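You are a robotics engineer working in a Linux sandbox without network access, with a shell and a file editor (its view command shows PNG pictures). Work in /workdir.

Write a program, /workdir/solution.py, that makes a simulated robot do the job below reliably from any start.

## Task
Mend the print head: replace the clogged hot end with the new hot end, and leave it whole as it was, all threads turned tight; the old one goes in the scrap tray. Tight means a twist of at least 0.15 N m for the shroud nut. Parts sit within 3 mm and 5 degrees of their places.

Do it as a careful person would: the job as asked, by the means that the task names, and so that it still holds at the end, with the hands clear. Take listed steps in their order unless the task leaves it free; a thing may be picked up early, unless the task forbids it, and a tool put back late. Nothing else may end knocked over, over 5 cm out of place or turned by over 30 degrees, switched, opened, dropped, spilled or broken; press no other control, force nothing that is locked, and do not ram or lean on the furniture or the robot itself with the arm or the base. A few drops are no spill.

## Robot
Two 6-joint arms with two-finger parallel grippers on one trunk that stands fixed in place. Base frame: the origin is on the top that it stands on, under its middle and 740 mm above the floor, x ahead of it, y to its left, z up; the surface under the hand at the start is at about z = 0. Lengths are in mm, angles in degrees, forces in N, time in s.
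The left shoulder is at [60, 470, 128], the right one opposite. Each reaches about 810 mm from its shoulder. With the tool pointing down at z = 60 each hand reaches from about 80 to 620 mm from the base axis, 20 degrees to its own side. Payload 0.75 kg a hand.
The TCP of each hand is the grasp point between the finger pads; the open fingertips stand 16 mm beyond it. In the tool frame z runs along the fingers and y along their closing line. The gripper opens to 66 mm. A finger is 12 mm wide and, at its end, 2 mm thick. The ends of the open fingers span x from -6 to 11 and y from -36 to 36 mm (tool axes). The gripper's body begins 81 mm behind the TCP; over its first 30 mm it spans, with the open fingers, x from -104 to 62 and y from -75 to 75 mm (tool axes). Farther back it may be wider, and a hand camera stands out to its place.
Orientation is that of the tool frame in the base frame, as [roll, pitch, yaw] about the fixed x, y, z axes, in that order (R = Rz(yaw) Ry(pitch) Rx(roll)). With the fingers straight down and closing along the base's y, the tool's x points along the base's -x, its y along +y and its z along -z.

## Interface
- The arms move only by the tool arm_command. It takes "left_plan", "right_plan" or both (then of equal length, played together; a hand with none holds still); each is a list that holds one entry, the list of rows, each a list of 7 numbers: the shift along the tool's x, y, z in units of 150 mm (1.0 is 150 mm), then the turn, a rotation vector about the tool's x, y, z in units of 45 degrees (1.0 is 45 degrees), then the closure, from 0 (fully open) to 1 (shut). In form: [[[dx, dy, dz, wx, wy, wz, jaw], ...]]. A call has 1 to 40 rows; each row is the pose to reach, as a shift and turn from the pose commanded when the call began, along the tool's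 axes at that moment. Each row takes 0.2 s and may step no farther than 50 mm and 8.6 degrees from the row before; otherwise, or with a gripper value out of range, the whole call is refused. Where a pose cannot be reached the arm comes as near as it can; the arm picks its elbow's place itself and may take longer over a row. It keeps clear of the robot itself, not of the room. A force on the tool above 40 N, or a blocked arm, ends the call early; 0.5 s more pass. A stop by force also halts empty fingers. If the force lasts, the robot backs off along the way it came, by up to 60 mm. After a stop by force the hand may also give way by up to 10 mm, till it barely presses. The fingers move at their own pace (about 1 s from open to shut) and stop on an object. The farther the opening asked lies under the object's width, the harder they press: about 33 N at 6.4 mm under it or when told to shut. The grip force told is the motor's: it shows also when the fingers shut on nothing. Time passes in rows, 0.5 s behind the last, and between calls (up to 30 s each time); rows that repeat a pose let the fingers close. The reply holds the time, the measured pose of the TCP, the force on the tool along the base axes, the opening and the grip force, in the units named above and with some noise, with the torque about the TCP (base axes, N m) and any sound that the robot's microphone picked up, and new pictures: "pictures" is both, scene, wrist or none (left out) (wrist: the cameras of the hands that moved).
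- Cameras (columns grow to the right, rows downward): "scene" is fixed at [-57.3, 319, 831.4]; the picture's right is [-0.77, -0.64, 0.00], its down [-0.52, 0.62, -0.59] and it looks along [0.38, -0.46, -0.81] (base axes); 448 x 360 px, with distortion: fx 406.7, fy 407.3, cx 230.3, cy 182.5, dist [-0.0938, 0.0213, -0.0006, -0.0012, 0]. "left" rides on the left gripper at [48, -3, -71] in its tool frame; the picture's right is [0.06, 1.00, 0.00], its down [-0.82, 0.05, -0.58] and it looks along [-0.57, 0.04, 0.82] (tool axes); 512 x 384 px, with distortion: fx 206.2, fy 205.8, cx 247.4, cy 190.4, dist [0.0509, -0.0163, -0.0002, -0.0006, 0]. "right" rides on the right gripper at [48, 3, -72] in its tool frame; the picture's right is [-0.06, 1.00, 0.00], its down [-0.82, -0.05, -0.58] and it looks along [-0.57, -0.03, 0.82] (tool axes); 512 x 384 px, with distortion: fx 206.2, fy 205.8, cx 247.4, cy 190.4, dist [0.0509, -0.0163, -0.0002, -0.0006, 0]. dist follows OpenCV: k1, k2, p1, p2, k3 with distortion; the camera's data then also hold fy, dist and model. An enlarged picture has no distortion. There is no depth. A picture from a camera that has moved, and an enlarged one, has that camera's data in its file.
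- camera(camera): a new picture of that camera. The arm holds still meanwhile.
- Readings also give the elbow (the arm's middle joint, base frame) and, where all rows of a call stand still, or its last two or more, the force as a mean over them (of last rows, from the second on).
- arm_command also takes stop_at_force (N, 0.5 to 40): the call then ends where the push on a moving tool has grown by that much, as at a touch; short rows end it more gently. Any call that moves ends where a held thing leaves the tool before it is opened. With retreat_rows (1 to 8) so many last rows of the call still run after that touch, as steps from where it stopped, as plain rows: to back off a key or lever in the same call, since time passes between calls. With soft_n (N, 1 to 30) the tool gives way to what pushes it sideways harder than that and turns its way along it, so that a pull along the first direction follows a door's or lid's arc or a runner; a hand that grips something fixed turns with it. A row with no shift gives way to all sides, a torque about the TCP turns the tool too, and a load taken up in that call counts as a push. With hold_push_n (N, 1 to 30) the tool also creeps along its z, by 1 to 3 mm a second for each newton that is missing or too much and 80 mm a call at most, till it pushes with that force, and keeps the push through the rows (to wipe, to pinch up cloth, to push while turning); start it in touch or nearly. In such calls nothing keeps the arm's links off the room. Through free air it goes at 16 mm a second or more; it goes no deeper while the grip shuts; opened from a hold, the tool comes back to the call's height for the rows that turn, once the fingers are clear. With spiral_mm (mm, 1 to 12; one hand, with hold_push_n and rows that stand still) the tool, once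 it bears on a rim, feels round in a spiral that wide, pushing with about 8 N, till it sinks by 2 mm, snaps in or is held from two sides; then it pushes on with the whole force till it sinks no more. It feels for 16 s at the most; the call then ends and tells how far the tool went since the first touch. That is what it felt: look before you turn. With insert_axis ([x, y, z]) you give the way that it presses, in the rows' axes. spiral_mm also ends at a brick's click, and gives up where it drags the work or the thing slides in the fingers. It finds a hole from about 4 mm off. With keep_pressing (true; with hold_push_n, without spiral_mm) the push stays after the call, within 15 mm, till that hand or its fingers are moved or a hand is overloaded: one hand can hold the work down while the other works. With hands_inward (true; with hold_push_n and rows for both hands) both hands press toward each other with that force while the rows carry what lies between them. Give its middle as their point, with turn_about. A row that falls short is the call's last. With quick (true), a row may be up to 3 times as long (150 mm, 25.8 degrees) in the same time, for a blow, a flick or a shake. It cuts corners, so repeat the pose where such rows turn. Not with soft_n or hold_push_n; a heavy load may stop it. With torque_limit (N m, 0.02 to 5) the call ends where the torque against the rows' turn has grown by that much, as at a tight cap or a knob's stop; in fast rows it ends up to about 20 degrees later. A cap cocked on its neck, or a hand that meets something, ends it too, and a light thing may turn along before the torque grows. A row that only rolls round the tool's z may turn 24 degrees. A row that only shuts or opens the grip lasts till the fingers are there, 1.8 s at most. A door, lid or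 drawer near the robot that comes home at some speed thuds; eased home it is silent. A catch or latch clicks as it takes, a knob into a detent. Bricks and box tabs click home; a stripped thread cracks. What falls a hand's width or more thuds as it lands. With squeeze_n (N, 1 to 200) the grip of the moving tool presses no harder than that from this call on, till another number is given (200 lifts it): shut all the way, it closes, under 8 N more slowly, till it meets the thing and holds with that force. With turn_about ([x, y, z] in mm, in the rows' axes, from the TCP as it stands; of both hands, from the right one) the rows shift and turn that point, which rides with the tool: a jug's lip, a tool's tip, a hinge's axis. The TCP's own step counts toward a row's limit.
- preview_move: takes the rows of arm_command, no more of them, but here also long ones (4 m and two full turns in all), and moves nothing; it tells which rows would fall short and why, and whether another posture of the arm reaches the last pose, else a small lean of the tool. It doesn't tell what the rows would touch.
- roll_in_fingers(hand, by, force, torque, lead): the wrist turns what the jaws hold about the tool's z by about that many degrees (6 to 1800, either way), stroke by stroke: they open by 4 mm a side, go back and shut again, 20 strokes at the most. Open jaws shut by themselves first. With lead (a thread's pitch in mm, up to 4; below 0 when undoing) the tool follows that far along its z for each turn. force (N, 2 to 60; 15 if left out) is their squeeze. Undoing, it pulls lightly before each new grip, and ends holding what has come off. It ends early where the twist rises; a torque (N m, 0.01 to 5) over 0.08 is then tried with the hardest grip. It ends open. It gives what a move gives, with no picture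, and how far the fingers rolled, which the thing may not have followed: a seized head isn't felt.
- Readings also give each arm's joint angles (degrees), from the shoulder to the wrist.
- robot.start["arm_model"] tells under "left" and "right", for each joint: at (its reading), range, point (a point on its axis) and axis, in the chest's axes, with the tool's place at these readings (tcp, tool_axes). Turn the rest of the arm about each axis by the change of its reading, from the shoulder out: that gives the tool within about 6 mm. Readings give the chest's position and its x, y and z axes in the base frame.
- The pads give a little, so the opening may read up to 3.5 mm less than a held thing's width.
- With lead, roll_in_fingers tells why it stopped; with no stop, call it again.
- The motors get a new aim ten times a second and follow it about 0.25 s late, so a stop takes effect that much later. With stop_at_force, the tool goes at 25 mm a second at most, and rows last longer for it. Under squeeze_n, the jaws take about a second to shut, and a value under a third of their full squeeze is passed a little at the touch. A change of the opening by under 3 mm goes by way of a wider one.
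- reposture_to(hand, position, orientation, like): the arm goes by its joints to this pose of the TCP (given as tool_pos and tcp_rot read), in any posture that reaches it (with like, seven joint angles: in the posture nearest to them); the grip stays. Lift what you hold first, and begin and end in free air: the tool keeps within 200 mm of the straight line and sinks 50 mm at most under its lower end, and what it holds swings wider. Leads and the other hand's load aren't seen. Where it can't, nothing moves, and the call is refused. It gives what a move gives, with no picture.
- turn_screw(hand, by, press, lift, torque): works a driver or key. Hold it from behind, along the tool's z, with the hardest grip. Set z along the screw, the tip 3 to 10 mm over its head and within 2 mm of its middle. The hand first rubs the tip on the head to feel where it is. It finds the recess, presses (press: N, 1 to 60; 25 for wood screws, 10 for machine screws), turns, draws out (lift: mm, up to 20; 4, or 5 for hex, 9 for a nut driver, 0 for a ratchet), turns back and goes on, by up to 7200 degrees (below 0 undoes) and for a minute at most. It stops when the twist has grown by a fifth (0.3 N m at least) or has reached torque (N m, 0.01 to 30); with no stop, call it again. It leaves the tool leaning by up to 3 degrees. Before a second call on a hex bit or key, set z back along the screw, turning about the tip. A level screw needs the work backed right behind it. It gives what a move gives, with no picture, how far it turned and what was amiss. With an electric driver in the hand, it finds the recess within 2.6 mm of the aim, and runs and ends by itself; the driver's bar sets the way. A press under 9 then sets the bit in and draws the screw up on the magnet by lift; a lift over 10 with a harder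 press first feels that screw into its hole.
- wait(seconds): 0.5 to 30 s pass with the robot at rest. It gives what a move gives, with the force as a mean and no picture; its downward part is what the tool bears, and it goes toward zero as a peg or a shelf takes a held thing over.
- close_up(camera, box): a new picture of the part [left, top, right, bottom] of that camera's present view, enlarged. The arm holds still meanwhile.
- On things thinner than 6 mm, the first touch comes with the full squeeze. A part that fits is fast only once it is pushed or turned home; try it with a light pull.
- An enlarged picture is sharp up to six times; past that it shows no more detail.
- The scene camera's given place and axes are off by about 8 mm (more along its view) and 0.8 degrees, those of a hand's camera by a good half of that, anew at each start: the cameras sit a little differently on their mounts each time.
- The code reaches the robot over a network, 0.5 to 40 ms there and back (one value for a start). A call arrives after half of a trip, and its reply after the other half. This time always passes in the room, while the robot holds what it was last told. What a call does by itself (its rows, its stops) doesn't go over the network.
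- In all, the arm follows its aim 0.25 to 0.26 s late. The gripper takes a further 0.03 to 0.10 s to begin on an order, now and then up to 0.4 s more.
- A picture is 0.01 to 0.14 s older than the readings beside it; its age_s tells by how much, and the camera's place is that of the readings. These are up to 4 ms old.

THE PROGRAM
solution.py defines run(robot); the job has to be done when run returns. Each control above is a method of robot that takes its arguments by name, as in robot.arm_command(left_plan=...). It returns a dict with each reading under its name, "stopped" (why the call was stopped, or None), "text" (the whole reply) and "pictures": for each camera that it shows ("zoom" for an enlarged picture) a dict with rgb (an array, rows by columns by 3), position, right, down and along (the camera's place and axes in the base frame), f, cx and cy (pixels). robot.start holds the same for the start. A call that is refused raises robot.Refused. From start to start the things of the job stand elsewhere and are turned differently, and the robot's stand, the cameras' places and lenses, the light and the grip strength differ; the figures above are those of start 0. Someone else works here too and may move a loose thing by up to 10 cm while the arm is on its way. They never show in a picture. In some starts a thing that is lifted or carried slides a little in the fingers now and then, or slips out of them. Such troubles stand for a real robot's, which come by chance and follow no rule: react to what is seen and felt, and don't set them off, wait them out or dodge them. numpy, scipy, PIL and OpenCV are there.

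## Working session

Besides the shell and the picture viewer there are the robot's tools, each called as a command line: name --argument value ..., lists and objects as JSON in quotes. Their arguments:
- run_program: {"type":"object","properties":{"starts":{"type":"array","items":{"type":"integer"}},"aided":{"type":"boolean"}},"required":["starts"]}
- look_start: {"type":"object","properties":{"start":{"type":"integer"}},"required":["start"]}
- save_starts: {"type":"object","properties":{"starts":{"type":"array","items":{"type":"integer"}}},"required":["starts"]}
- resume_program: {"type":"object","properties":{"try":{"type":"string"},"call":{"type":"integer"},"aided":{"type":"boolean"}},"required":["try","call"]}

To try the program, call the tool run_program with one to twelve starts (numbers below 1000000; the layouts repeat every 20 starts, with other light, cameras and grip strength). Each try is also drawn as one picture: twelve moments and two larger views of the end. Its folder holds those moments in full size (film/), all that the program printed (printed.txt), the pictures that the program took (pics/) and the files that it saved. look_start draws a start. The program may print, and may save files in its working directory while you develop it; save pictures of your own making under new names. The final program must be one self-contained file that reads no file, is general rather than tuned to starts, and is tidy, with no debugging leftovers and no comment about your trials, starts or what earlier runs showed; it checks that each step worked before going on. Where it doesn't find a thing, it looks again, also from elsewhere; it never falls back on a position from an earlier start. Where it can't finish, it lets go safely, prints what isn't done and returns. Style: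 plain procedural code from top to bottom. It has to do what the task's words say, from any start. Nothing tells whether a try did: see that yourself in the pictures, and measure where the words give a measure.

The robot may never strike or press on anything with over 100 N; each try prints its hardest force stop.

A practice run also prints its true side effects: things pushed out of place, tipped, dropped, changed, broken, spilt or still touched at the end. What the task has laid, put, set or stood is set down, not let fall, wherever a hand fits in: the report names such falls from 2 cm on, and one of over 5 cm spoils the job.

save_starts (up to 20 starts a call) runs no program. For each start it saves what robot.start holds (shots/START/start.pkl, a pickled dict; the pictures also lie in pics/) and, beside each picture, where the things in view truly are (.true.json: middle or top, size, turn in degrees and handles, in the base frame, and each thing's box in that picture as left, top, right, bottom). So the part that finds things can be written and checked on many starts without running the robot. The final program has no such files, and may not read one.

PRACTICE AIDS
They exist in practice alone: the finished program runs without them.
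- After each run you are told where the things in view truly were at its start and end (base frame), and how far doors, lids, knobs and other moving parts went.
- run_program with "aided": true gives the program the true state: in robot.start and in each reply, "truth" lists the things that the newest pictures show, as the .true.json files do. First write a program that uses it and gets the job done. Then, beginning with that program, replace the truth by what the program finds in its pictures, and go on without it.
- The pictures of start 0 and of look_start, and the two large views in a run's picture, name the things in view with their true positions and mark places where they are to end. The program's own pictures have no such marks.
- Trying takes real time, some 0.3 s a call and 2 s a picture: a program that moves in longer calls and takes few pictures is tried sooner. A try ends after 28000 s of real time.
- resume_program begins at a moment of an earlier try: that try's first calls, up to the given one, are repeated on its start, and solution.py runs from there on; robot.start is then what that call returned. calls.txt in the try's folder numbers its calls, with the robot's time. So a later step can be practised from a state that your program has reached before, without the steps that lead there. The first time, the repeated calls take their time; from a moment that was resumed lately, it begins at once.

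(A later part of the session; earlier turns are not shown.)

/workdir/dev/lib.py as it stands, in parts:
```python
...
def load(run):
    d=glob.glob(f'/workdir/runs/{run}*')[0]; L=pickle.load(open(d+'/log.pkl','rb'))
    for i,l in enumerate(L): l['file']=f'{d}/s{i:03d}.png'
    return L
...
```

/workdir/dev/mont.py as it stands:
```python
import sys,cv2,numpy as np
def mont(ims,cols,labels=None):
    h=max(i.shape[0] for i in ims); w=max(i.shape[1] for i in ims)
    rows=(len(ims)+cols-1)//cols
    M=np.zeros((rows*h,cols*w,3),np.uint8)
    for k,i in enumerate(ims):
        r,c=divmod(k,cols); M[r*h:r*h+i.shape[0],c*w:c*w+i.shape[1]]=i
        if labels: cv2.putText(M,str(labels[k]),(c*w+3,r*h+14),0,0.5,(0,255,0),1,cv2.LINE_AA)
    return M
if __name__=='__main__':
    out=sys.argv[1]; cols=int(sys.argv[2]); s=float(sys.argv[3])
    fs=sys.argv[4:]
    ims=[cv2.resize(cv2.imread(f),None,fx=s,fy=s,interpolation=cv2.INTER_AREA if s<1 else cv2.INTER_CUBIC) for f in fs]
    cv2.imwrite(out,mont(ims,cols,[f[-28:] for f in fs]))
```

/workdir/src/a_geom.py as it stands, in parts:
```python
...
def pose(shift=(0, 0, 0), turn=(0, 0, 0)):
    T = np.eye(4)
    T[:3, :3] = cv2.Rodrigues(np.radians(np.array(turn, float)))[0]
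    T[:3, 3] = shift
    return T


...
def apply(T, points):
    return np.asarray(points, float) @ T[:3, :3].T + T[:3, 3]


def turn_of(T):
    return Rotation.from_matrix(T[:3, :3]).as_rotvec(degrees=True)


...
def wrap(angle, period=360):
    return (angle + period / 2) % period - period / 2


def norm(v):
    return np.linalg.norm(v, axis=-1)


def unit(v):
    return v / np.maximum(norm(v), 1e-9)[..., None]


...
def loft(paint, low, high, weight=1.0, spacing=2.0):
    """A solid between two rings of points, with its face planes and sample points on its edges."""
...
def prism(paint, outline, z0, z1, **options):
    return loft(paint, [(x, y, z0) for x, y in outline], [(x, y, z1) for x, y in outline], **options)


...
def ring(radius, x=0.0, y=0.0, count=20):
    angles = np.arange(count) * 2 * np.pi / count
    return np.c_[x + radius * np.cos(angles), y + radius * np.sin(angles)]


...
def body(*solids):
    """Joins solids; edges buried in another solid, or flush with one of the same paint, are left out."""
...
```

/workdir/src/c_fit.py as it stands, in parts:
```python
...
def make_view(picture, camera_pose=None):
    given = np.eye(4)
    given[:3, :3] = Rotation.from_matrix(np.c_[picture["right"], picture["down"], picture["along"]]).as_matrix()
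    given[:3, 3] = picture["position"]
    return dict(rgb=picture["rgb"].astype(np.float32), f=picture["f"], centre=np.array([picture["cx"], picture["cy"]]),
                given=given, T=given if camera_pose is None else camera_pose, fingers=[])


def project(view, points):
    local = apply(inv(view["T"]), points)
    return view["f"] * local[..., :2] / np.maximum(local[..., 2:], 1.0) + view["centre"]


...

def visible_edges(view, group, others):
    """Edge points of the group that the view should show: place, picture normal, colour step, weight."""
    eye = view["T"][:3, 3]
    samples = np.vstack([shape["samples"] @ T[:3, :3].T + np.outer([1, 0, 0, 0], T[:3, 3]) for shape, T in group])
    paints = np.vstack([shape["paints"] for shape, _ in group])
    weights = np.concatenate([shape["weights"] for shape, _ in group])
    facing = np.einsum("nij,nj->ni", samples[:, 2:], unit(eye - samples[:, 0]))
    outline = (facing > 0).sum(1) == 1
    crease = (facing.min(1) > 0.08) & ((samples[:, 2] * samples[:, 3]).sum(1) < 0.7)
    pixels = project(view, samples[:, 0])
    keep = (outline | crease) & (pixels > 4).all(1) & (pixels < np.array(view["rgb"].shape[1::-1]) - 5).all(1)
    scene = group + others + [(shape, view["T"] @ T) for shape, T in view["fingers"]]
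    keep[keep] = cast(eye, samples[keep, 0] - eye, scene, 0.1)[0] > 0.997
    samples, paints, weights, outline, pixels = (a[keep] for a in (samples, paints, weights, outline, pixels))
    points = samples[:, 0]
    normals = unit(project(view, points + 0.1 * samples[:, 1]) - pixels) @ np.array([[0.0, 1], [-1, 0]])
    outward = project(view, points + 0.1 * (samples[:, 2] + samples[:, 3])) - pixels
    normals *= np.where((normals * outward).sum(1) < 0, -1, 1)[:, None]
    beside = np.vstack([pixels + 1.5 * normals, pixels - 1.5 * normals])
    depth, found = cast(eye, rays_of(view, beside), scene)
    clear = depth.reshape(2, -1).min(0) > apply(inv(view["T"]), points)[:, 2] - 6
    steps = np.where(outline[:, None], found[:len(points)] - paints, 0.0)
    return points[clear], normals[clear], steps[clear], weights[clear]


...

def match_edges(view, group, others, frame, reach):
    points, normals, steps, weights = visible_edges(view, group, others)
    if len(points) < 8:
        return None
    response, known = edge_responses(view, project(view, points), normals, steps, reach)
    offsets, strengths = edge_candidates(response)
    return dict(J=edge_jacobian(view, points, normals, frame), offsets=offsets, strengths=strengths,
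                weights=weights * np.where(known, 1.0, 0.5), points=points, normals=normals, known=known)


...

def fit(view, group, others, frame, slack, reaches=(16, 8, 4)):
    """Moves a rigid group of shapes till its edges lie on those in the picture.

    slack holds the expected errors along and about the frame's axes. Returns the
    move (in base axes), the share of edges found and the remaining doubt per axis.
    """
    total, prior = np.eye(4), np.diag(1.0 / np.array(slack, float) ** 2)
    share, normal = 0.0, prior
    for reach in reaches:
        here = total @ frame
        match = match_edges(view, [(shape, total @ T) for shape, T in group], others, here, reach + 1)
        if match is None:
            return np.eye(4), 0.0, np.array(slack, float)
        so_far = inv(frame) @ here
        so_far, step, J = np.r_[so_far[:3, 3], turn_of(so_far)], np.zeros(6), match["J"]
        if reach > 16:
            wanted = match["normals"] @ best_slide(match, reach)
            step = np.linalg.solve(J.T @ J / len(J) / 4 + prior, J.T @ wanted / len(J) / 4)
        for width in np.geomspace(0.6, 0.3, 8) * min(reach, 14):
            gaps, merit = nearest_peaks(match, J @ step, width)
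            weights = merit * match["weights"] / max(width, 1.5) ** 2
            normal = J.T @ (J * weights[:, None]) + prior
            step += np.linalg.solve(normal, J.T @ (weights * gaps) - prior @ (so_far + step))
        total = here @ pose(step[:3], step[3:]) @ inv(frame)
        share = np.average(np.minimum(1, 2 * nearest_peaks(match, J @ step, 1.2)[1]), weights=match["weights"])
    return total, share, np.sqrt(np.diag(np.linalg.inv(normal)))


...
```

```bash
cd /workdir; cat > src/d_arm.py <<'E'


# ---------------------------------------------------------------- moving an arm

JOINTS = [0, 1, 3, 4, 5, 6]
FULL_OPENING = 66.0
POINTING_DOWN = np.diag([-1.0, 1, -1, 1])


class Setback(Exception):
    """A step did not work; the message says what was seen or felt."""


def make_arm(robot, name):
    start, model = robot.start, robot.start["arm_model"][name]
    chest, tool = np.eye(4), np.eye(4)
    chest[:3, :3], chest[:3, 3] = np.transpose(start["chest axes"]), start["chest position"]
    tool[:3, :3], tool[:3, 3] = Rotation.from_matrix(np.transpose(model["tool_axes"])).as_matrix(), model["tcp"]
    arm = dict(robot=robot, name=name, zero=np.array(model["at"])[JOINTS], tool=chest @ tool,
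               limits=np.array(model["range"])[JOINTS], points=apply(chest, np.array(model["point"])[JOINTS]),
               axes=unit(np.array(model["axis"])[JOINTS]) @ chest[:3, :3].T,
               bias=np.zeros(6),                                 # true joint angles minus those read
               sag=np.array([0, -0.35, 0, 0, 0, 0]),             # aim minus angle, midway through the friction
               drag=np.array([0.18, 0.85, 0.55, 0.3, 0.28, 0.25]),  # how far a moving joint trails that
               gap=start[name + "_opening"], held=None)
    take_readings(arm, start)
    arm["aim"] = arm["q"].copy()
    arm["mount"] = inv(forward(arm, arm["q"])[0]) @ make_view(start["pictures"][name])["given"]
    arm["lens"] = make_view(start["pictures"][name])
    return arm


def forward(arm, q):
    """The tool's pose at these joint angles, and its shift and turn per degree of each."""
    T, axes, points = np.eye(4), [], []
    for axis, point, angle in zip(arm["axes"], arm["points"], q - arm["zero"]):
        axes.append(T[:3, :3] @ axis)
        points.append(apply(T, point))
        link = pose(turn=axis * angle)
        link[:3, 3] = point - link[:3, :3] @ point
        T = T @ link
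    T = T @ arm["tool"]
    return T, np.vstack([np.radians(np.cross(axes, T[:3, 3] - points)).T, np.transpose(axes)])


def solve(arm, target, q):
    for _ in range(40):
        T, J = forward(arm, q)
        error = np.r_[target[:3, 3] - T[:3, 3], turn_of(target @ inv(T))]
        if norm(error) < 0.005:
            break
        step = np.linalg.solve(J.T @ J + 1e-3 * np.eye(6), J.T @ error)
        q = q + step / max(1, np.abs(step[:5]).max() / 15)
        q[:5] = np.clip(q[:5], *arm["limits"][:5].T)
    return q


def take_readings(arm, reply):
    name = arm["name"]
    T = pose(reply[name + "_tool_pos"])
    T[:3, :3] = Rotation.from_euler("xyz", reply[name + "_tcp_rot"], degrees=True).as_matrix()
    arm["q"] = solve(arm, T, np.array(reply[name + "_joint angles"])[JOINTS])
    arm["opening"] = reply[name + "_opening"]
    arm["twist"] = reply[name + "_torque"][2]


def hand(arm):
    """Where the tool truly is, as far as known."""
    return forward(arm, arm["q"] + arm["bias"])[0]


def stretch(arm, T):
    """The distance from shoulder to wrist for this tool pose, as a share of the arm's length."""
    shoulder, elbow, wrist = arm["points"][[1, 2, 4]]
    return norm(apply(T @ inv(arm["tool"]), wrist) - shoulder) / (norm(elbow - shoulder) + norm(wrist - elbow))


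def within_reach(arm, T):
    """The pose, leant outward as far as the arm's length makes necessary."""
    axis = unit(np.cross(T[:3, 3] - arm["points"][1], [0, 0, 1]))
    for angle in np.arange(0, 60, 0.5):
        leant = pose(T[:3, 3], axis * angle) @ pose(-T[:3, 3]) @ T
        if stretch(arm, leant) < 0.99:
            break
    return leant


def send(arm, aims, gaps=None, **options):
    """Plays a list of joint aims, with an opening for each."""
    gaps = [arm["gap"]] * len(aims) if gaps is None else list(gaps)
    aims = list(aims)
    while aims:
        begin, rows = inv(forward(arm, arm["aim"])[0]), []
        for aim, gap in zip(aims[:40], gaps):
            step = begin @ forward(arm, aim)[0]
            if norm(turn_of(step)) > 150:
                break
            rows.append(np.r_[step[:3, 3] / 150, turn_of(step) / 45, np.clip(1 - gap / FULL_OPENING, 0, 1)].tolist())
        reply = arm["robot"].arm_command(**{arm["name"] + "_plan": [rows]}, **options)
        take_readings(arm, reply)
        arm["aim"], arm["gap"] = aims[len(rows) - 1], gaps[len(rows) - 1]
        if reply["stopped"]:
            arm["aim"] = arm["q"] + arm["sag"]
            raise Setback("the %s arm stopped: %s" % (arm["name"], reply["stopped"]))
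        aims, gaps = aims[len(rows):], gaps[len(rows):]


def follow(arm, path, free=True, gap=None):
    """Runs through joint angles, aiming ahead by the friction, and relaxes at the end."""
    steps = np.diff(np.vstack([arm["q"], path]), axis=0)
    ways = np.sign(steps) * (np.abs(steps).sum(0) > 0.04)
    aims = list(path + arm["sag"] + arm["drag"] * ways)
    aims = [arm["q"] + arm["sag"] + 0.8 * arm["drag"] * ways[0]] + aims + [aims[-1], path[-1] + arm["sag"]]
    send(arm, aims, None if gap is None else [gap] * len(aims))
    if free:
        sure = (np.abs(steps[-3:].sum(0)) > 0.3) & (ways[-3:] == ways[-1]).all(0)
        short = np.clip(path[-1] - arm["q"], -0.6, 0.6) * sure
        arm["sag"] = arm["sag"] + 0.4 * short
        arm["drag"] = np.clip(arm["drag"] + 0.25 * short * ways[-1], 0.05, 1.6)


def line_to(arm, begin, target, pace):
    """Joint angles along a straight line from the angles begin to a true pose, pace mm apart."""
    here = forward(arm, begin + arm["bias"])[0]
    end = solve(arm, within_reach(arm, target), begin + arm["bias"])
    end[5] = np.clip(wrap(end[5]), *(arm["limits"][5] + [3, -3]))
    change = end - arm["bias"] - begin
    turn = max(norm(turn_of(inv(here) @ target)), abs(change[5] - change[0]))
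    count = int(max(norm(target[:3, 3] - here[:3, 3]) / pace, turn / 6.5)) + 1
    path = []
    for share in np.arange(1, count + 1) / count:
        q = begin + arm["bias"] + change * share
        T = forward(arm, q)[0]
        T[:3, 3] = here[:3, 3] + (target[:3, 3] - here[:3, 3]) * share
        path.append(solve(arm, within_reach(arm, T), q) - arm["bias"])
    return path


def move(arm, *targets, pace=22.0, free=True, gap=None):
    path = [arm["q"]]
    for target in targets:
        path += line_to(arm, path[-1], target, pace)
    follow(arm, np.array(path[1:]), free, gap)


def settle(arm, target, point=(0, 0, 16), within=0.35):
    """Brings a point of the tool onto its place; the wrist makes the last, small corrections."""
    for _ in range(6):
        T, J = forward(arm, arm["q"] + arm["bias"])
        miss, turn = apply(target, point) - apply(T, point), turn_of(target @ inv(T))
        if norm(miss[:2]) > 2 or abs(miss[2]) > 1.5 or norm(turn[:2]) > 1.0:
            move(arm, target, pace=6)
        elif norm(miss[:2]) > within or abs(turn[2]) > 1.5 * within:
            J[:3] += np.radians(np.cross(J[3:].T, T[:3, :3] @ point)).T
            step = np.linalg.solve(J[np.ix_([0, 1, 5], [3, 4, 5])], np.r_[miss[:2], turn[2]])
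            follow(arm, (arm["q"] + np.r_[0, 0, 0, step])[None])
        else:
            return


def set_gap(arm, gap, **options):
    send(arm, [arm["aim"]] * 2, [gap] * 2, **options)
E
cat > dev/hooks.py <<'E'

# ======================= development hooks (not part of the final program)
import pickle as _pk, time as _time, traceback as _tb, sys as _sys
np.set_printoptions(precision=2,suppress=True,linewidth=220)
DEV=dict(log=[],last={},f=None,n=0,arms={})
def note(*a):
    if DEV['f'] is None: DEV['f']=open('notes.txt','w')
    print('[%d %.0fs]'%(DEV['n'],DEV['last'].get('clock',0)),*a,file=DEV['f'],flush=True)
def p6(T): return '%s %s'%(T[:3,3].round(1),turn_of(T).round(1))
def h6(arm): return p6(hand(arm)@POINTING_DOWN)
class Spy:
    def __init__(s,r): s.r=r; s.start=r.start; s.Refused=r.Refused; DEV['last']=dict(r.start); DEV['log']=[]; DEV['n']=0; DEV['f']=None
    def __getattr__(s,n):
        def f(**k):
            r=getattr(s.r,n)(**k); DEV['n']+=1
            DEV['last'].update({a:b for a,b in r.items() if a not in('pictures','text')})
            for c,p in (r.get('pictures') or {}).items():
                DEV['log'].append(dict(cam=k.get('camera',c),box=k.get('box'),call=DEV['n'],tag=_sys._getframe(2).f_code.co_name,pic={a:b for a,b in p.items() if a!='rgb'},truth=r.get('truth'),state={a:b for a,b in DEV['last'].items() if a not in('pictures','text','arm_model','truth')}))
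                cv2.imwrite('s%03d.png'%(len(DEV['log'])-1),p['rgb'][:,:,::-1])
            if r.get('stopped'): note('STOP',n,r['stopped'],'|',r['text'][:200].replace('\n','; '))
            for l in r['text'].split('\n'):
                if 'sound' in l or 'hear' in l: note('SOUND',l)
            return r
        return f
def dump(): _pk.dump(DEV['log'],open('log.pkl','wb'))
def ft(arm): return 'F%s T%s op %s ff %s'%tuple(DEV['last'][arm['name']+k] for k in('_wrist_force','_torque','_opening','_finger_force'))
def guarded(fn):
    def run(robot):
        try: fn(Spy(robot))
        except Exception: note(_tb.format_exc()); print(_tb.format_exc()[-600:])
        dump()
    return run
E
cat > dev/x1.py <<'E'
@guarded
def run(robot):
    a=make_arm(robot,'left');b=make_arm(robot,'right')
    D=lambda p,y=0:pose(p,(0,0,y))@POINTING_DOWN
    move(b,D((230,-330,230)))
    rng=np.random.default_rng(0)
    for c in ([280,60,130],[357,-19,100],[200,200,100]):
        for k in range(4):
            p=c+rng.uniform(-15,15,3)*[1,1,0]*(k>0);y=rng.uniform(-20,20)
            T=D(p+[0,0,15],y);move(a,T);e0=hand(a)[:3,3]-T[:3,3];n=DEV['n']
            settle(a,T);e1=apply(hand(a),(0,0,16))-apply(T,(0,0,16));n=DEV['n']-n
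            o=[]
            for z in(10,5,0,15):
                T=D(p+[0,0,z],y);move(a,T,pace=3);o.append(apply(hand(a),(0,0,16))-apply(T,(0,0,16)))
            note(e0.round(1),n,e1.round(1),*np.round(o,1))
        note(a['sag'],a['drag'])
E
cat src/[a-y]_*.py dev/hooks.py dev/x1.py > solution.py
```

```text
(no output)
```

run_program --starts '[0]' --aided true

```text
start 0: the program ran to its end; ended at 179 s after 111 calls; force stops 0; side effects: none; picture: runs/006_start0/film.png
truly, at the start (base frame, mm): new hot end middle [399.0, -24.0, 11.0], turned 178.0 degrees; neck clamp middle [307.0, 60.0, 43.0], turned -90.0 degrees; cooling fan middle [279.0, 60.0, 46.0], turned -90.0 degrees; fan shroud middle [282.0, 60.0, 46.0], turned -90.0 degrees; shroud nut middle [307.0, 89.0, 62.0], turned -90.0 degrees; shroud nut middle [307.0, 31.0, 62.0], turned -90.0 degrees; clogged hot end middle [275.0, 60.0, 29.0], turned -90.0 degrees; scrap top [252.0, -220.0, 4.0], turned -117.0 degrees; scrap tray middle [252.0, -220.0, 12.0], turned -117.0 degrees; leaflet middle [566.0, 5.0, 133.0], turned -94.0 degrees
truly, at the end (base frame, mm): new hot end middle [399.0, -24.0, 11.0], turned 178.0 degrees; cooling fan middle [279.0, 60.0, 46.0], turned -90.0 degrees; fan shroud middle [282.0, 60.0, 46.0], turned -90.0 degrees; shroud nut middle [307.0, 89.0, 62.0], turned -90.0 degrees; shroud nut middle [307.0, 31.0, 62.0], turned -90.0 degrees; clogged hot end middle [275.0, 60.0, 29.0], turned -90.0 degrees; scrap top [252.0, -220.0, 4.0], turned -117.0 degrees; scrap tray middle [252.0, -220.0, 12.0], turned -117.0 degrees; leaflet middle [566.0, 5.0, 133.0], turned -94.0 degrees
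```

```bash
cd /workdir; cat $(ls -d runs/* | tail -1)/notes.txt
```

```text
[12 21s] [-0.5 -0.6  0.7] 6 [0.5 0.3 0.5] [-0.4  1.5 -0.9] [-0.3  0.1 -0.7] [-0.1 -0.1  0. ] [ 0.8 -0.8  0.6]
[22 36s] [ 0.3 -0.3  1. ] 5 [ 0.  -0.   0.9] [-0.1  1.9  0.9] [ 0.1 -0.2  0. ] [ 1.3 -0.3  0.4] [ 0.2 -0.4  0.5]
[30 49s] [ 1.7  1.  -0.8] 3 [-0.1  0.1 -0.8] [-1.8  1.2 -1.6] [ 0.9 -0.6 -0.4] [ 0.7 -2.5  1.9] [1.5 0.2 3. ]
[40 64s] [ 0.1  1.5 -0.1] 5 [ 0.3 -0.1  0.3] [ 1.6 -0.3  0.6] [-0.   0.6  0.6] [ 0.  -0.3 -1.4] [ 0.7  0.8 -0.9]
[40 64s] [-0.   -0.28 -0.15  0.13  0.04 -0.04] [0.18 0.79 0.63 0.38 0.36 0.16]
[51 82s] [-1.4 -0.   0.6] 6 [ 0.4 -0.4  2.5] [-0.2  0.   2.7] [-1.3  0.9 -7.7] [-0.6  1.9 -0.7] [-0.4 -1.8  7.3]
[62 99s] [-0.2 -0.8 -0.6] 6 [ 0.1 -0.  -1.9] [ 1.6 -1.5  5.4] [ 0.3 -0.9 -2.2] [ 1.  -1.8 -3.5] [ 1.4 -0.5 -3.7]
[73 117s] [ 0.2 -0.2 -3.7] 6 [ 0.  -0.   4.5] [ 0.6 -0.   9.5] [-0.4  0.5 -3.6] [ 0.2 -0.1 -0.2] [0.6 0.  0.3]
[79 128s] [-0.4 -0.8  0.6] 1 [-0.2 -0.2 -1.2] [ 0.2 -0.6  8.2] [-0.6 -0.2  1. ] [-0.3  0.4  2. ] [-0.8 -0.9  6.9]
[79 128s] [-0.01 -1.03  0.72  0.2  -0.48 -0.04] [0.12 0.76 0.11 0.34 0.05 0.19]
[88 144s] [-1.2  1.1  4.7] 4 [-0.1 -0.1 -0.2] [-0.   0.2  0.3] [ 0.6  1.6 -0.2] [ 0.6 -0.8  0. ] [0.5 0.4 3.1]
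[95 155s] [ 0.  -0.4  2.5] 2 [-0.1  0.1 -0.6] [ 0.7  0.5 -0.2] [0.9 0.3 0.1] [ 0.5 -0.2 -0.8] [-0.1  0.4  2.3]
[106 171s] [-0.6  0.6 -0.4] 6 [ 0.  -0.1 -0.1] [-0.4 -0.2 -0.6] [ 0.8  0.3 -0.7] [ 0.6  1.  -0.1] [ 0.1 -1.5  1. ]
[111 179s] [-0.  -0.3  0. ] 0 [-0.  -0.3  0. ] [-0.2  0.6 -0.3] [-0.4 -0.9 -0.4] [0.3 0.7 0. ] [-0.2  0.  -0.5]
[111 179s] [-0.01  0.2  -0.37  0.17  0.3  -0.06] [0.06 0.52 0.5  0.36 0.23 0.23]
```

```bash
cd /workdir; cat > dev/x2.py <<'E'
@guarded
def run(robot):
    a=make_arm(robot,'left');b=make_arm(robot,'right')
    D=lambda p,y=0:pose(p,(0,0,y))@POINTING_DOWN
    r=robot.preview_move(left_plan=[[[0,0,0,0,0,0,0],[-3,0,0,0,0,0,0]]]);note(r['text'],r.keys())
    move(b,D((260,-260,240)),pace=45)
    R=[]
    for c in ([280,60,130],[357,-19,110]):
        move(a,D(c),pace=40);q0=a['aim'].copy()
        A=np.array([.6,1.6,1.2,.8,.8,.8])
        for s in list(np.arange(1,9)/8)+list(1-np.arange(1,17)/8)+[0,1,0,-1,0]:
            send(a,[q0+A*s]);R.append((DEV['last']['clock'],a['aim']-q0,a['q']-q0,DEV['last']['left_wrist_force'],DEV['last']['left_torque'],forward(a,a['q'])[1]))
    _pk.dump(R,open('R.pkl','wb'))
E
cat src/[a-y]_*.py dev/hooks.py dev/x2.py > solution.py
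```

```text
(no output)
```

run_program --starts '[0,20,40]' --aided true

```text
start 0: the program ran to its end; ended at 48 s after 62 calls; force stops 0; side effects: none; picture: runs/007_start0/film.png
truly, at the start (base frame, mm): new hot end middle [399.0, -24.0, 11.0], turned 178.0 degrees; neck clamp middle [307.0, 60.0, 43.0], turned -90.0 degrees; cooling fan middle [279.0, 60.0, 46.0], turned -90.0 degrees; fan shroud middle [282.0, 60.0, 46.0], turned -90.0 degrees; shroud nut middle [307.0, 89.0, 62.0], turned -90.0 degrees; shroud nut middle [307.0, 31.0, 62.0], turned -90.0 degrees; clogged hot end middle [275.0, 60.0, 29.0], turned -90.0 degrees; scrap top [252.0, -220.0, 4.0], turned -117.0 degrees; scrap tray middle [252.0, -220.0, 12.0], turned -117.0 degrees; leaflet middle [566.0, 5.0, 133.0], turned -94.0 degrees
truly, at the end (base frame, mm): new hot end middle [399.0, -24.0, 11.0], turned 178.0 degrees; neck clamp middle [307.0, 60.0, 43.0], turned -90.0 degrees; cooling fan middle [279.0, 60.0, 46.0], turned -90.0 degrees; fan shroud middle [282.0, 60.0, 46.0], turned -90.0 degrees; shroud nut middle [307.0, 89.0, 62.0], turned -90.0 degrees; shroud nut middle [307.0, 31.0, 62.0], turned -90.0 degrees; clogged hot end middle [275.0, 60.0, 29.0], turned -90.0 degrees; scrap top [252.0, -220.0, 4.0], turned -117.0 degrees; leaflet middle [566.0, 5.0, 133.0], turned -94.0 degrees; scrap tray middle [252.0, -220.0, 12.0], turned -117.0 degrees

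start 20: the program ran to its end; ended at 50 s after 62 calls; force stops 0; side effects: none; picture: runs/007_start20/film.png
truly, at the start (base frame, mm): new hot end middle [399.0, -24.0, 11.0], turned 178.0 degrees; neck clamp middle [307.0, 60.0, 43.0], turned -90.0 degrees; cooling fan middle [279.0, 60.0, 46.0], turned -90.0 degrees; fan shroud middle [282.0, 60.0, 46.0], turned -90.0 degrees; shroud nut middle [307.0, 89.0, 62.0], turned -90.0 degrees; shroud nut middle [307.0, 31.0, 62.0], turned -90.0 degrees; clogged hot end middle [275.0, 60.0, 29.0], turned -90.0 degrees; scrap top [252.0, -220.0, 4.0], turned -117.0 degrees; scrap tray middle [252.0, -220.0, 12.0], turned -117.0 degrees; leaflet middle [566.0, 5.0, 133.0], turned -94.0 degrees
truly, at the end (base frame, mm): new hot end middle [399.0, -24.0, 11.0], turned 178.0 degrees; neck clamp middle [307.0, 60.0, 43.0], turned -90.0 degrees; cooling fan middle [279.0, 60.0, 46.0], turned -90.0 degrees; fan shroud middle [282.0, 60.0, 46.0], turned -90.0 degrees; shroud nut middle [307.0, 89.0, 62.0], turned -90.0 degrees; shroud nut middle [307.0, 31.0, 62.0], turned -90.0 degrees; clogged hot end middle [275.0, 60.0, 29.0], turned -90.0 degrees; scrap top [252.0, -220.0, 4.0], turned -117.0 degrees; leaflet middle [566.0, 5.0, 133.0], turned -94.0 degrees; scrap tray middle [252.0, -220.0, 12.0], turned -117.0 degrees

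start 40: the program ran to its end; ended at 48 s after 62 calls; force stops 0; side effects: none; picture: runs/007_start40/film.png
truly, at the start (base frame, mm): new hot end middle [399.0, -24.0, 11.0], turned 178.0 degrees; neck clamp middle [307.0, 60.0, 43.0], turned -90.0 degrees; cooling fan middle [279.0, 60.0, 46.0], turned -90.0 degrees; fan shroud middle [282.0, 60.0, 46.0], turned -90.0 degrees; shroud nut middle [307.0, 89.0, 62.0], turned -90.0 degrees; shroud nut middle [307.0, 31.0, 62.0], turned -90.0 degrees; clogged hot end middle [275.0, 60.0, 29.0], turned -90.0 degrees; scrap top [252.0, -220.0, 4.0], turned -117.0 degrees; scrap tray middle [252.0, -220.0, 12.0], turned -117.0 degrees; leaflet middle [566.0, 5.0, 133.0], turned -94.0 degrees
truly, at the end (base frame, mm): new hot end middle [399.0, -24.0, 11.0], turned 178.0 degrees; neck clamp middle [307.0, 60.0, 43.0], turned -90.0 degrees; cooling fan middle [279.0, 60.0, 46.0], turned -90.0 degrees; fan shroud middle [282.0, 60.0, 46.0], turned -90.0 degrees; shroud nut middle [307.0, 89.0, 62.0], turned -90.0 degrees; shroud nut middle [307.0, 31.0, 62.0], turned -90.0 degrees; clogged hot end middle [275.0, 60.0, 29.0], turned -90.0 degrees; scrap top [252.0, -220.0, 4.0], turned -117.0 degrees; leaflet middle [566.0, 5.0, 133.0], turned -94.0 degrees; scrap tray middle [252.0, -220.0, 12.0], turned -117.0 degrees
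```

```bash
cd /workdir; cat $(ls -d runs/* | tail -1)/notes.txt; ls -l --time-style=full-iso runs/007*/R.pkl; python3 -c "import matplotlib; print(matplotlib.__version__)"; cat > dev/t8.py <<'E'
from lib import *
im=np.full((600,1500,3),255,np.uint8)
for d,col in zip(sorted(glob.glob('runs/007*')),[(255,0,0),(0,150,0),(0,0,255)]):
    R=pickle.load(open(d+'/R.pkl','rb'));n=len(R)//2
    for h in range(2):
        for j in range(6):
            A=[.6,1.6,1.2,.8,.8,.8][j];o=np.array([125+250*j,150+300*h])
            p=np.array([o+np.array([r[1][j],-r[2][j]])/A*110 for r in R[h*n:h*n+n]]).astype(np.int32)
            cv2.line(im,tuple(o+[-110,110]),tuple(o+[110,-110]),(200,200,200))
            cv2.polylines(im,[p[:24]],False,col,1,cv2.LINE_AA)
            for q in p[24:]: cv2.circle(im,tuple(q),2,col,-1)
cv2.imwrite('dev/m1.png',im)
E
python3 dev/t8.py
```

```text
[1 0s] left hand would fall short: row 2 (row 2: the arm is stretched; short by 360.0 mm and 0.0 degrees; no clear posture reaches the last pose from here) dict_keys(['stopped', 'text', 'left hand would fall short', 'truth', 'pictures'])
-rw-r--r-- 1 agent agent 32196 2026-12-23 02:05:23.977709320 +0000 runs/007_start0/R.pkl
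-rw-r--r-- 1 agent agent 32196 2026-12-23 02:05:23.855371710 +0000 runs/007_start20/R.pkl
-rw-r--r-- 1 agent agent 32196 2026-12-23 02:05:19.560059378 +0000 runs/007_start40/R.pklTraceback (most recent call last):
  File "<string>", line 1, in <module>
    import matplotlib; print(matplotlib.__version__)
    ^^^^^^^^^^^^^^^^^
ModuleNotFoundError: No module named 'matplotlib'
```

View /workdir/dev/m1.png

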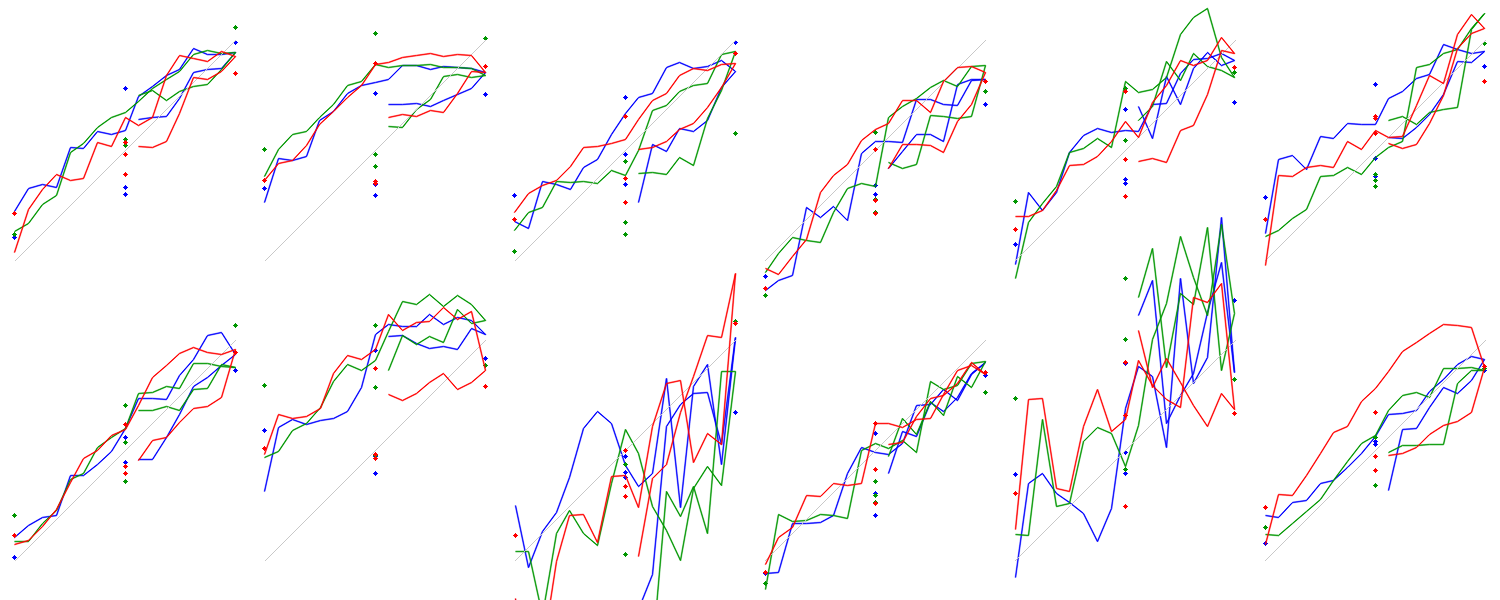

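```bash
cd /workdir; cat > src/b_model.py <<'E'


# ---------------------------------------------------------------- the things of the job
# The head's frame lies on the table midway between the two studs, x from the nozzle to the neck.
# A part's frame has the same axes and lies in its underside, below where it is gripped.

STUDS = (29.0, -29.0)
SIDES = (1, -1)

FIXTURE = body(
    box("steel", -102.9, 33.4, -61.2, 61.2, 9.5, 9.6, spacing=3),
    box("grey", -90, 22, -42, 42, 16.5, 16.6, spacing=3),
    *[prism("black", ring(1.7, x, 53 * s, 12), 13.48, 13.5, spacing=1) for x in (-93, 23) for s in SIDES],
    *[box("grey", -7, 7, y - 7, y + 7, 17, 35, weight=0) for y in STUDS])

NUT = body(
    prism("orange", ring(10.44 + 0.43 * np.cos(np.arange(48) * np.pi / 3), count=48), 4.1, 14),
    prism("brass", ring(4.4), 14, 14.02))

SHROUD = body(
    box("teal", -34.7, -22.6, -26, 26, 14, 17),
    box("teal", -34.7, -32, -26, 26, 4, 17),
    box("teal", 15, 32, -37, 37, 13, 17),
    *[box("teal", -34.7, 15.5, 26 * s, 23.5 * s, 0, 17) for s in SIDES],
    *[box("teal", -34.7, 15.5, 26 * s, 16.7 * s, 14, 17) for s in SIDES],
    *[box("teal", -19 + 6.8 * k, -15.7 + 6.8 * k, -17, 17, 14, 17, spacing=4) for k in range(5)])

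FAN = body(box("black", -20, 20, -20, 20, 0, 10), prism("grey", ring(8), 10, 10.02))

CLAMP = body(box("yellow", -7, 7, -37, 37, 0, 16))

OLD_END = body(box("black", -54, 46, -11, 11, 0, 22, weight=0))

PARTS = {
    "left nut": dict(shape=NUT, home=pose((0, STUDS[0], 55))),
    "right nut": dict(shape=NUT, home=pose((0, STUDS[1], 55))),
    "shroud": dict(shape=SHROUD, home=pose((-23, 0, 38))),
    "fan": dict(shape=FAN, home=pose((-28, 0, 41))),
    "clamp": dict(shape=CLAMP, home=pose((0, 0, 35))),
    "clogged hot end": dict(shape=OLD_END, home=pose((-28, 0, 18))),
}


def fingers(opening):
    """Both fingers in the tool's frame."""
    def section(side, z, x0, x1, inner, outer):
        return [(x, side * (opening / 2 + y), z) for x, y in ((x0, inner), (x1, inner), (x1, outer), (x0, outer))]

    solids = []
    for side in SIDES:
        tip, middle = section(side, 16, -1.46, 8.61, -0.08, 1.5), section(side, -14, -11.97, 14.29, 2.9, 15.7)
        solids += [loft("black", tip, middle, spacing=0.7),
                   loft("black", middle, section(side, -50, -25, 23, 6, 36), weight=0, spacing=50)]
    return body(*solids)
E
cat > src/e_see.py <<'E'


# ---------------------------------------------------------------- looking

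def placed(group):
    return np.vstack([apply(T, shape["corners"]) for shape, T in group])


def enlarge(robot, camera, lens, points, margin):
    """An undistorted picture of the part of a camera's view that holds the points (all of it for None)."""
    size = np.array(lens["rgb"].shape[1::-1], float)
    low, high = np.zeros(2), size
    if points is not None:
        pixels = project(lens, points)
        low, high = np.clip(pixels.min(0) - margin, 0, size), np.clip(pixels.max(0) + margin, 0, size)
    half = size / 2 * np.clip(((high - low) / size).max(), 1 / 6, 1)
    middle = np.clip((low + high) / 2, half, size - half)
    return robot.close_up(camera=camera, box=np.r_[middle - half, middle + half].round().tolist())["pictures"]["zoom"]


def look(arm, points=None, margin=12):
    camera_pose = hand(arm) @ arm["mount"]
    view = make_view(enlarge(arm["robot"], arm["name"], dict(arm["lens"], T=camera_pose), points, margin), camera_pose)
    view["fingers"] = [(fingers(arm["opening"]), inv(arm["mount"]))]
    return view


def calibrate_camera(arm):
    """Finds how the camera sits on the hand from the outline of the open fingers against the table."""
    shape = fingers(arm["opening"])
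    view = dict(look(arm, apply(hand(arm), [(0, -40, 5), (0, 40, 5)]), 25), T=arm["mount"], fingers=[])
    grey = view["rgb"].mean(2)
    view["rgb"] = np.maximum(view["rgb"], 0.3 * np.percentile(grey, 80))
    shift, share, _ = fit(view, [(shape, np.eye(4))], [], arm["mount"], [4, 4, 4, 0.3, 0.3, 0.4], (44, 24, 10, 5, 3),
                          creases=False)
    if share > 0.7:
        arm["mount"] = inv(shift) @ arm["mount"]
    return share


def correct_hand(arm, view, shift):
    """Takes the shift that a fixed thing seemed to have as an error of the hand's own place."""
    arm["bias"] = solve(arm, inv(shift) @ hand(arm), arm["q"] + arm["bias"]) - arm["q"]
    view["T"] = hand(arm) @ arm["mount"]
E
python3 - <<'E'
s=open('src/c_fit.py').read()
s=s.replace("def visible_edges(view, group, others):","def visible_edges(view, group, others, creases):").replace("crease = (facing.min(1)","crease = creases & (facing.min(1)")
s=s.replace("def match_edges(view, group, others, frame, reach):","def match_edges(view, group, others, frame, reach, creases=True):").replace("visible_edges(view, group, others)\n","visible_edges(view, group, others, creases)\n")
s=s.replace("reaches=(16, 8, 4)):","reaches=(16, 8, 4), creases=True):").replace("others, here, reach + 1)","others, here, reach + 1, creases)")
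open('src/c_fit.py','w').write(s)
s=open('src/d_arm.py').read()
s=s.replace("0.4 * short","0.2 * short").replace("0.25 * short","0.08 * short").replace("[0.18, 0.85, 0.55, 0.3, 0.28, 0.25]","[0.14, 0.8, 0.5, 0.22, 0.22, 0.2]")
open('src/d_arm.py','w').write(s)
E
cat > dev/t9.py <<'E'
from lib import *
ims=[]
for i in range(40):
  d=pickle.load(open(f'shots/{i}/start.pkl','rb'));o=[]
  for h in('left','right'):
    class R:
        start=d
        def close_up(s,camera,box):
            p=dict(d['pictures'][camera]);z=512/(box[2]-box[0])
            K=np.array([[p['f'],0,p['cx']],[0,p['fy'],p['cy']],[0,0,1]]);K2=np.array([[p['f']*z,0,(p['cx']-box[0])*z],[0,p['f']*z,(p['cy']-box[1])*z],[0,0,1]])
            return dict(pictures=dict(zoom=dict(p,rgb=cv2.undistort(p['rgb'],K,p['dist'],None,K2),f=K2[0,0],cx=K2[0,2],cy=K2[1,2])))
    a=make_arm(R(),h);m=a['mount'];s=calibrate_camera(a);o+=[round(s,2),(a['mount']-m)[:3,3].round(1)]
  print(*o,end=' | ' if i%2==0 else '\n')
E
python3 dev/t9.py
cat > dev/x3.py <<'E'
@guarded
def run(robot):
    a=make_arm(robot,'left');b=make_arm(robot,'right')
    D=lambda p,y=0:pose(p,(0,0,y))@POINTING_DOWN
    H=pose((307,60,0))
    on={n:H@p['home'] for n,p in PARTS.items()}
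    def track(a,R=(24,10,5,3),skip=()):
        g=[(FIXTURE,H)]+[(PARTS[n]['shape'],T) for n,T in on.items() if n not in skip]
        v=look(a,placed(g));s,share,sd=fit(v,g,[(PARTS[n]['shape'],on[n]) for n in skip],H@pose((-30,0,40)),[10,10,10,4,4,4],R)
        note('track',round(share,2),p6(inv(hand(a))@s@hand(a)),sd)
        if share>.5: correct_hand(a,v,s)
        return v
    def nut(v):
        T=on['right nut'];s,share,sd=fit(v,[(NUT,T)],[(SHROUD,on['shroud'])],T,[1,1,3,1,1,20],(16,8,4));on['right nut']=s@T
        note('nut',round(share,2),p6(inv(H)@s@T),[(t['centre'],t['yaw'],t['tilt']) for t in DEV['last']['truth'] if 'nut' in t['name']],h6(a),ft(a))
    move(b,pose((307,-60,60),(0,0,90))@pose(turn=(0,-45,0))@POINTING_DOWN,pace=40)
    move(a,D((260,60,150)),pace=40);note(calibrate_camera(a),p6(a['mount']))
    track(a,(44,24,10,5,3))
    T=pose((307,31,100),(0,0,-112.5))@POINTING_DOWN@pose((-1.2,0,0))
    move(a,T,gap=34);track(a);settle(a,T,within=.7)
    T=T@pose((0,0,24));move(a,T,pace=6);settle(a,T,within=.6);nut(track(a))
    side=lambda:look(b,np.array([[307,31,65.]]),45)
    side()
    set_gap(a,0,squeeze_n=15);nut(track(a,skip=['right nut']));side()
    for k in range(4):
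        r=robot.arm_command(left_plan=[[[0,0,0,0,0,-j*15/45,1] for j in(1,2,3)]]);take_readings(a,r);a['aim'][5]+=45
        note(h6(a),ft(a),r['text'][:100])
    nut(track(a,skip=['right nut']));side()
    for k in range(2):
        r=robot.roll_in_fingers(hand='left',by=-360,force=15,lead=-1);take_readings(a,r);note(r['text'])
        nut(track(a,skip=['right nut']));side()
E
cat src/[a-y]_*.py dev/hooks.py dev/x3.py > solution.py
```

```text
0.91 [ 0.7 -1.   0.6] 0.79 [-3.8  1.5 -1.6] | 0.96 [ 4.5 -4.6 -4.1] 0.92 [0.2 0.8 1. ]
0.95 [ 1.8 -1.2 -1.7] 1.0 [-1.7 -0.8  3.4] | 0.89 [-6.1 -2.5  9.6] 0.93 [ 5.5  0.8 -0.7]
0.48 [0. 0. 0.] 0.98 [-4.3  2.   5.9] | 0.97 [ 3.  -0.2 -0.3] 0.96 [-2.9 -7.   4.1]
0.93 [ 2.5 -6.1  5. ] 0.91 [ 4.1 -0.2 -1.5] | 0.93 [ 1.5 -1.6  1.4] 0.97 [ 0.2 -4.2  3.7]
0.98 [ 9.7 -2.3 -3.7] 0.84 [3.5 3.4 0.4] | 0.96 [-0.6 -1.3  2.4] 0.99 [-6.3 -0.   1.6]
1.0 [-1.8  5.6  2. ] 0.99 [-4.7 -0.5 -2.8] | 0.86 [ 3.  -2.5 -7.2] 0.68 [0. 0. 0.]
0.91 [-5.9  4.4  4.9] 0.66 [0. 0. 0.] | 0.53 [0. 0. 0.] 0.94 [0.6 1.2 2.7]
0.84 [-1.3  1.6  5.8] 0.97 [-0.4  0.5 -0.8] | 0.92 [  4.1  -0.5 -10.3] 0.74 [-0.6  1.6 -3.5]
0.85 [-8.   1.   3.3] 0.97 [-7.  -1.9  3.5] | 0.91 [-3.   1.2  2.9] 0.8 [-4.   1.7  1.6]
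0.54 [0. 0. 0.] 0.93 [ 2.1 -5.7 -5.7] | 0.87 [-7.8 -2.2  5. ] 0.84 [-1.5  7.   1.3]
0.84 [-4.3 -1.9  2.4] 0.85 [-1.8  1.8  1.5] | 0.91 [ 0.7 -1.2 -7.8] 0.86 [-4.2  0.1  1.7]
0.87 [-1.3  6.1 -4.2] 1.0 [-1.9  2.   3.3] | 0.93 [ 0.1 -2.5  1.2] 0.99 [-0.4  0.6  1.8]
1.0 [ 1.6 -0.3 -1.3] 1.0 [ 0.3  1.1 -0.9] | 0.8 [-4.5  1.4  4. ] 0.91 [ 1.1 -3.  -1.8]
0.87 [-1.5  0.2  4.7] 0.83 [-1.8  0.3 -2.7] | 0.97 [ 3.   0.6 -0.2] 0.95 [-3.2  1.1  4.5]
1.0 [0.4 4.6 0.6] 0.99 [-5.1  1.6  3.7] | 0.98 [-4.2 -0.7 -0.3] 1.0 [-5.  -3.9  2.2]
1.0 [ 2.4 -0.5  0.7] 0.98 [-0.3  0.8 -4.1] | 1.0 [ 1.8  0.2 -2.1] 0.77 [ 4.9 -0.2 -3.6]
0.96 [ 6.2 -3.3 -6.7] 0.97 [2.9 3.5 1.5] | 0.91 [ 0.8 -0.6 -0.4] 0.99 [ 6.9  3.4 -2.3]
0.89 [-1.7 -2.9  0.7] 0.94 [ 0.  -4.1  0.9] | 0.88 [-0.7 -0.9  6.5] 0.97 [ 0.1 -1.4  1.6]
0.94 [-5.9 -6.2  4.3] 0.98 [ 4.9 -3.9 -4.6] | 0.89 [ 4.8 -1.8 -3.6] 0.7 [ 5.9  2.4 -1.4]
0.99 [ 8.6 -1.  -1.1] 0.88 [1.6 3.4 1.4] | 0.53 [0. 0. 0.] 0.89 [0.9 2.7 4.3]
```

run_program --starts '[0]' --aided true

```text
start 0: the program ran to its end; ended at 57 s after 36 calls; force stops 0; side effects: ph nut1 is still touched; picture: runs/008_start0/film.png
truly, at the start (base frame, mm): new hot end middle [399.0, -24.0, 11.0], turned 178.0 degrees; neck clamp middle [307.0, 60.0, 43.0], turned -90.0 degrees; cooling fan middle [279.0, 60.0, 46.0], turned -90.0 degrees; fan shroud middle [282.0, 60.0, 46.0], turned -90.0 degrees; shroud nut middle [307.0, 89.0, 62.0], turned -90.0 degrees; shroud nut middle [307.0, 31.0, 62.0], turned -90.0 degrees; clogged hot end middle [275.0, 60.0, 29.0], turned -90.0 degrees; scrap top [252.0, -220.0, 4.0], turned -117.0 degrees; scrap tray middle [252.0, -220.0, 12.0], turned -117.0 degrees; leaflet middle [566.0, 5.0, 133.0], turned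 -94.0 degrees
truly, at the end (base frame, mm): new hot end middle [399.0, -24.0, 11.0], turned 178.0 degrees; neck clamp middle [307.0, 60.0, 43.0], turned -90.0 degrees; cooling fan middle [279.0, 60.0, 46.0], turned -90.0 degrees; fan shroud middle [282.0, 60.0, 46.0], turned -90.0 degrees; shroud nut middle [307.0, 89.0, 62.0], turned -90.0 degrees; shroud nut middle [307.0, 31.0, 62.0], turned -104.0 degrees; clogged hot end middle [275.0, 60.0, 29.0], turned -90.0 degrees; scrap top [252.0, -220.0, 4.0], turned -117.0 degrees; scrap tray middle [252.0, -220.0, 12.0], turned -117.0 degrees; leaflet middle [566.0, 5.0, 133.0], turned -94.0 degrees
```

```bash
cd /workdir; grep -v -e ^right -e ^chest -e elbow $(ls -d runs/* | tail -1)/notes.txt; ls $(ls -d runs/* | tail -1)/s*.png | wc -l
```

```text
[3 8s] 0.9893708616959191 [ 48.8  -4.5 -72.4] [-27.9 -26.5  83. ]
[4 8s] track 0.91 [-3.1  6.5 -0.2] [-1.3  1.4  1.2] [0.07 0.05 0.14 0.09 0.12 0.06]
[6 13s] track 0.85 [-2.  -0.8 -0.4] [-0.4 -0.3  0. ] [0.05 0.04 0.12 0.07 0.06 0.05]
[20 45s] track 0.84 [ 0.1 -0.2 -0. ] [ 0.  -0.   0.1] [0.06 0.04 0.11 0.07 0.07 0.05]
[20 45s] nut 0.99 [ -0.1 -29.   54.6] [ 0.5  0.  -0.7] [([307.0, 89.0, 62.0], -90.0, 0), ([307.0, 31.0, 62.0], -90.0, 0)] [335.9  47.7  76.5] [   0.4    0.1 -109. ] F[6.8, 13.1, 5.7] T[-2.54, 0.58, 0.15] op 33.9 ff 0.1
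[23 48s] track 0.82 [ 0.1  0.1 -0.2] [-0. -0. -0.] [0.08 0.04 0.14 0.08 0.07 0.06]
[23 48s] nut 0.0 [ -0.1 -29.   54.6] [ 0.5  0.  -0.7] [([307.0, 89.0, 62.0], -90.0, 0), ([307.0, 31.0, 62.0], -90.0, 0)] [335.3  48.1  76.4] [   0.6   -0.  -108.9] F[6.3, 14.2, 6.0] T[-2.62, 0.63, 0.13] op 0.0 ff 19.4
[25 49s] [318.7  40.8  76.3] [  1.7   0.1 -69.2] F[2.8, 8.4, 5.1] T[-0.03, -0.32, -0.26] op 0.0 ff 19.3 clock: 48.9
left_tool_pos: [320.2, 46.8, 77.0]
left_tcp_rot: [179.8, -2.0, 109.7]
left_wrist_force: 
[26 50s] [317.9  42.2  75.7] [  1.9  -0.3 -23.5] F[1.0, 13.0, 7.5] T[-0.09, 0.0, -0.14] op 0.0 ff 19.4 clock: 50.0
left_tool_pos: [319.4, 48.2, 76.4]
left_tcp_rot: [178.1, -1.6, 155.4]
left_wrist_force: 
[27 51s] [315.7  48.6  76.2] [ 3.1 -0.5 19.8] F[-6.3, 25.0, 16.0] T[0.07, 0.01, -0.38] op 0.0 ff 19.0 clock: 51.1
left_tool_pos: [317.1, 54.5, 77.0]
left_tcp_rot: [176.0, -0.1, -161.3]
left_wrist_force:
[28 52s] [312.7  50.7  76. ] [ 3.9 -1.6 65.4] F[-11.3, 33.8, 13.6] T[0.08, 0.0, -0.26] op 0.0 ff 19.4 clock: 52.2
left_tool_pos: [314.1, 56.6, 76.9]
left_tcp_rot: [176.2, 3.2, -115.8]
left_wrist_force: 
[29 52s] track 0.88 [ 0.3 -0.2  0.2] [-0.5 -0.2 -0.1] [0.05 0.07 0.13 0.13 0.08 0.08]
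[29 52s] nut 0.88 [ -0.  -29.   54.7] [  0.2   0.3 -12.9] [([307.0, 89.0, 62.0], -90.0, 0), ([307.0, 31.0, 62.0], -104.0, 0)] [312.7  51.1  76.2] [ 3.3 -1.7 65.4] F[-11.3, 33.8, 13.6] T[0.08, 0.0, -0.26] op 0.0 ff 19.4
[31 54s] STOP roll_in_fingers the jaws are shut, and hold nothing | clock: 54.4; left_tool_pos: [314.0, 57.2, 76.6]; left_tcp_rot: [178.0, 1.7, -114.3]; left_wrist_force: [4.3, 2.9, -1.8]; left_mean force: [4.96, 4.0, 3.21]; left_torque: [0.09, -0.11, 0.01]; left_opening: 0
[31 54s] clock: 54.4
left_tool_pos: [314.0, 57.2, 76.6]
left_tcp_rot: [178.0, 1.7, -114.3]
left_wrist_force: [4.3, 2.9, -1.8]
left_mean force: [4.96, 4.0, 3.21]
left_torque: [0.09, -0.11, 0.01]
left_opening: 0.0
left_finger_force: 19.0
left_joint angles: [58.5, 30.7, 0.0, 74.6, -0.3, 77.3, 124.3]
fingers rolled: 0.0
strokes: 0
stopped: the jaws are shut, and hold nothing
[32 54s] track 0.89 [-0.1 -0.  -0.1] [0.  0.1 0.1] [0.05 0.07 0.13 0.13 0.08 0.08]
[32 54s] nut 0.88 [ -0.1 -29.1  54.9] [  0.1   0.3 -14.3] [([307.0, 89.0, 62.0], -90.0, 0), ([307.0, 31.0, 62.0], -104.0, 0)] [312.5  51.6  76. ] [ 0.9 -1.3 66.8] F[4.3, 2.9, -1.8] T[0.09, -0.11, 0.01] op 0.0 ff 19.0
[34 57s] STOP roll_in_fingers the jaws are shut, and hold nothing | clock: 56.7; left_tool_pos: [314.0, 57.2, 76.7]; left_tcp_rot: [178.0, 1.7, -114.3]; left_wrist_force: [4.6, 2.8, -2.4]; left_mean force: [4.85, 2.49, -2.25]; left_torque: [0.09, -0.07, 0.01]; left_opening:
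[34 57s] clock: 56.7
left_tool_pos: [314.0, 57.2, 76.7]
left_tcp_rot: [178.0, 1.7, -114.3]
left_wrist_force: [4.6, 2.8, -2.4]
left_mean force: [4.85, 2.49, -2.25]
left_torque: [0.09, -0.07, 0.01]
left_opening: 0.0
left_finger_force: 19.1
left_joint angles: [58.5, 30.7, 0.0, 74.6, -0.2, 77.3, 124.3]
fingers rolled: 0.0
strokes: 0
stopped: the jaws are shut, and hold nothing
[35 57s] track 0.89 [ 0.  -0.  -0.1] [ 0.  -0.1  0. ] [0.05 0.07 0.13 0.13 0.08 0.08]
[35 57s] nut 0.88 [ -0.1 -29.1  54.9] [  0.1   0.4 -14.3] [([307.0, 89.0, 62.0], -90.0, 0), ([307.0, 31.0, 62.0], -104.0, 0)] [312.4  51.6  76. ] [ 0.9 -1.3 66.9] F[4.6, 2.8, -2.4] T[0.09, -0.07, 0.01] op 0.0 ff 19.1
13
```

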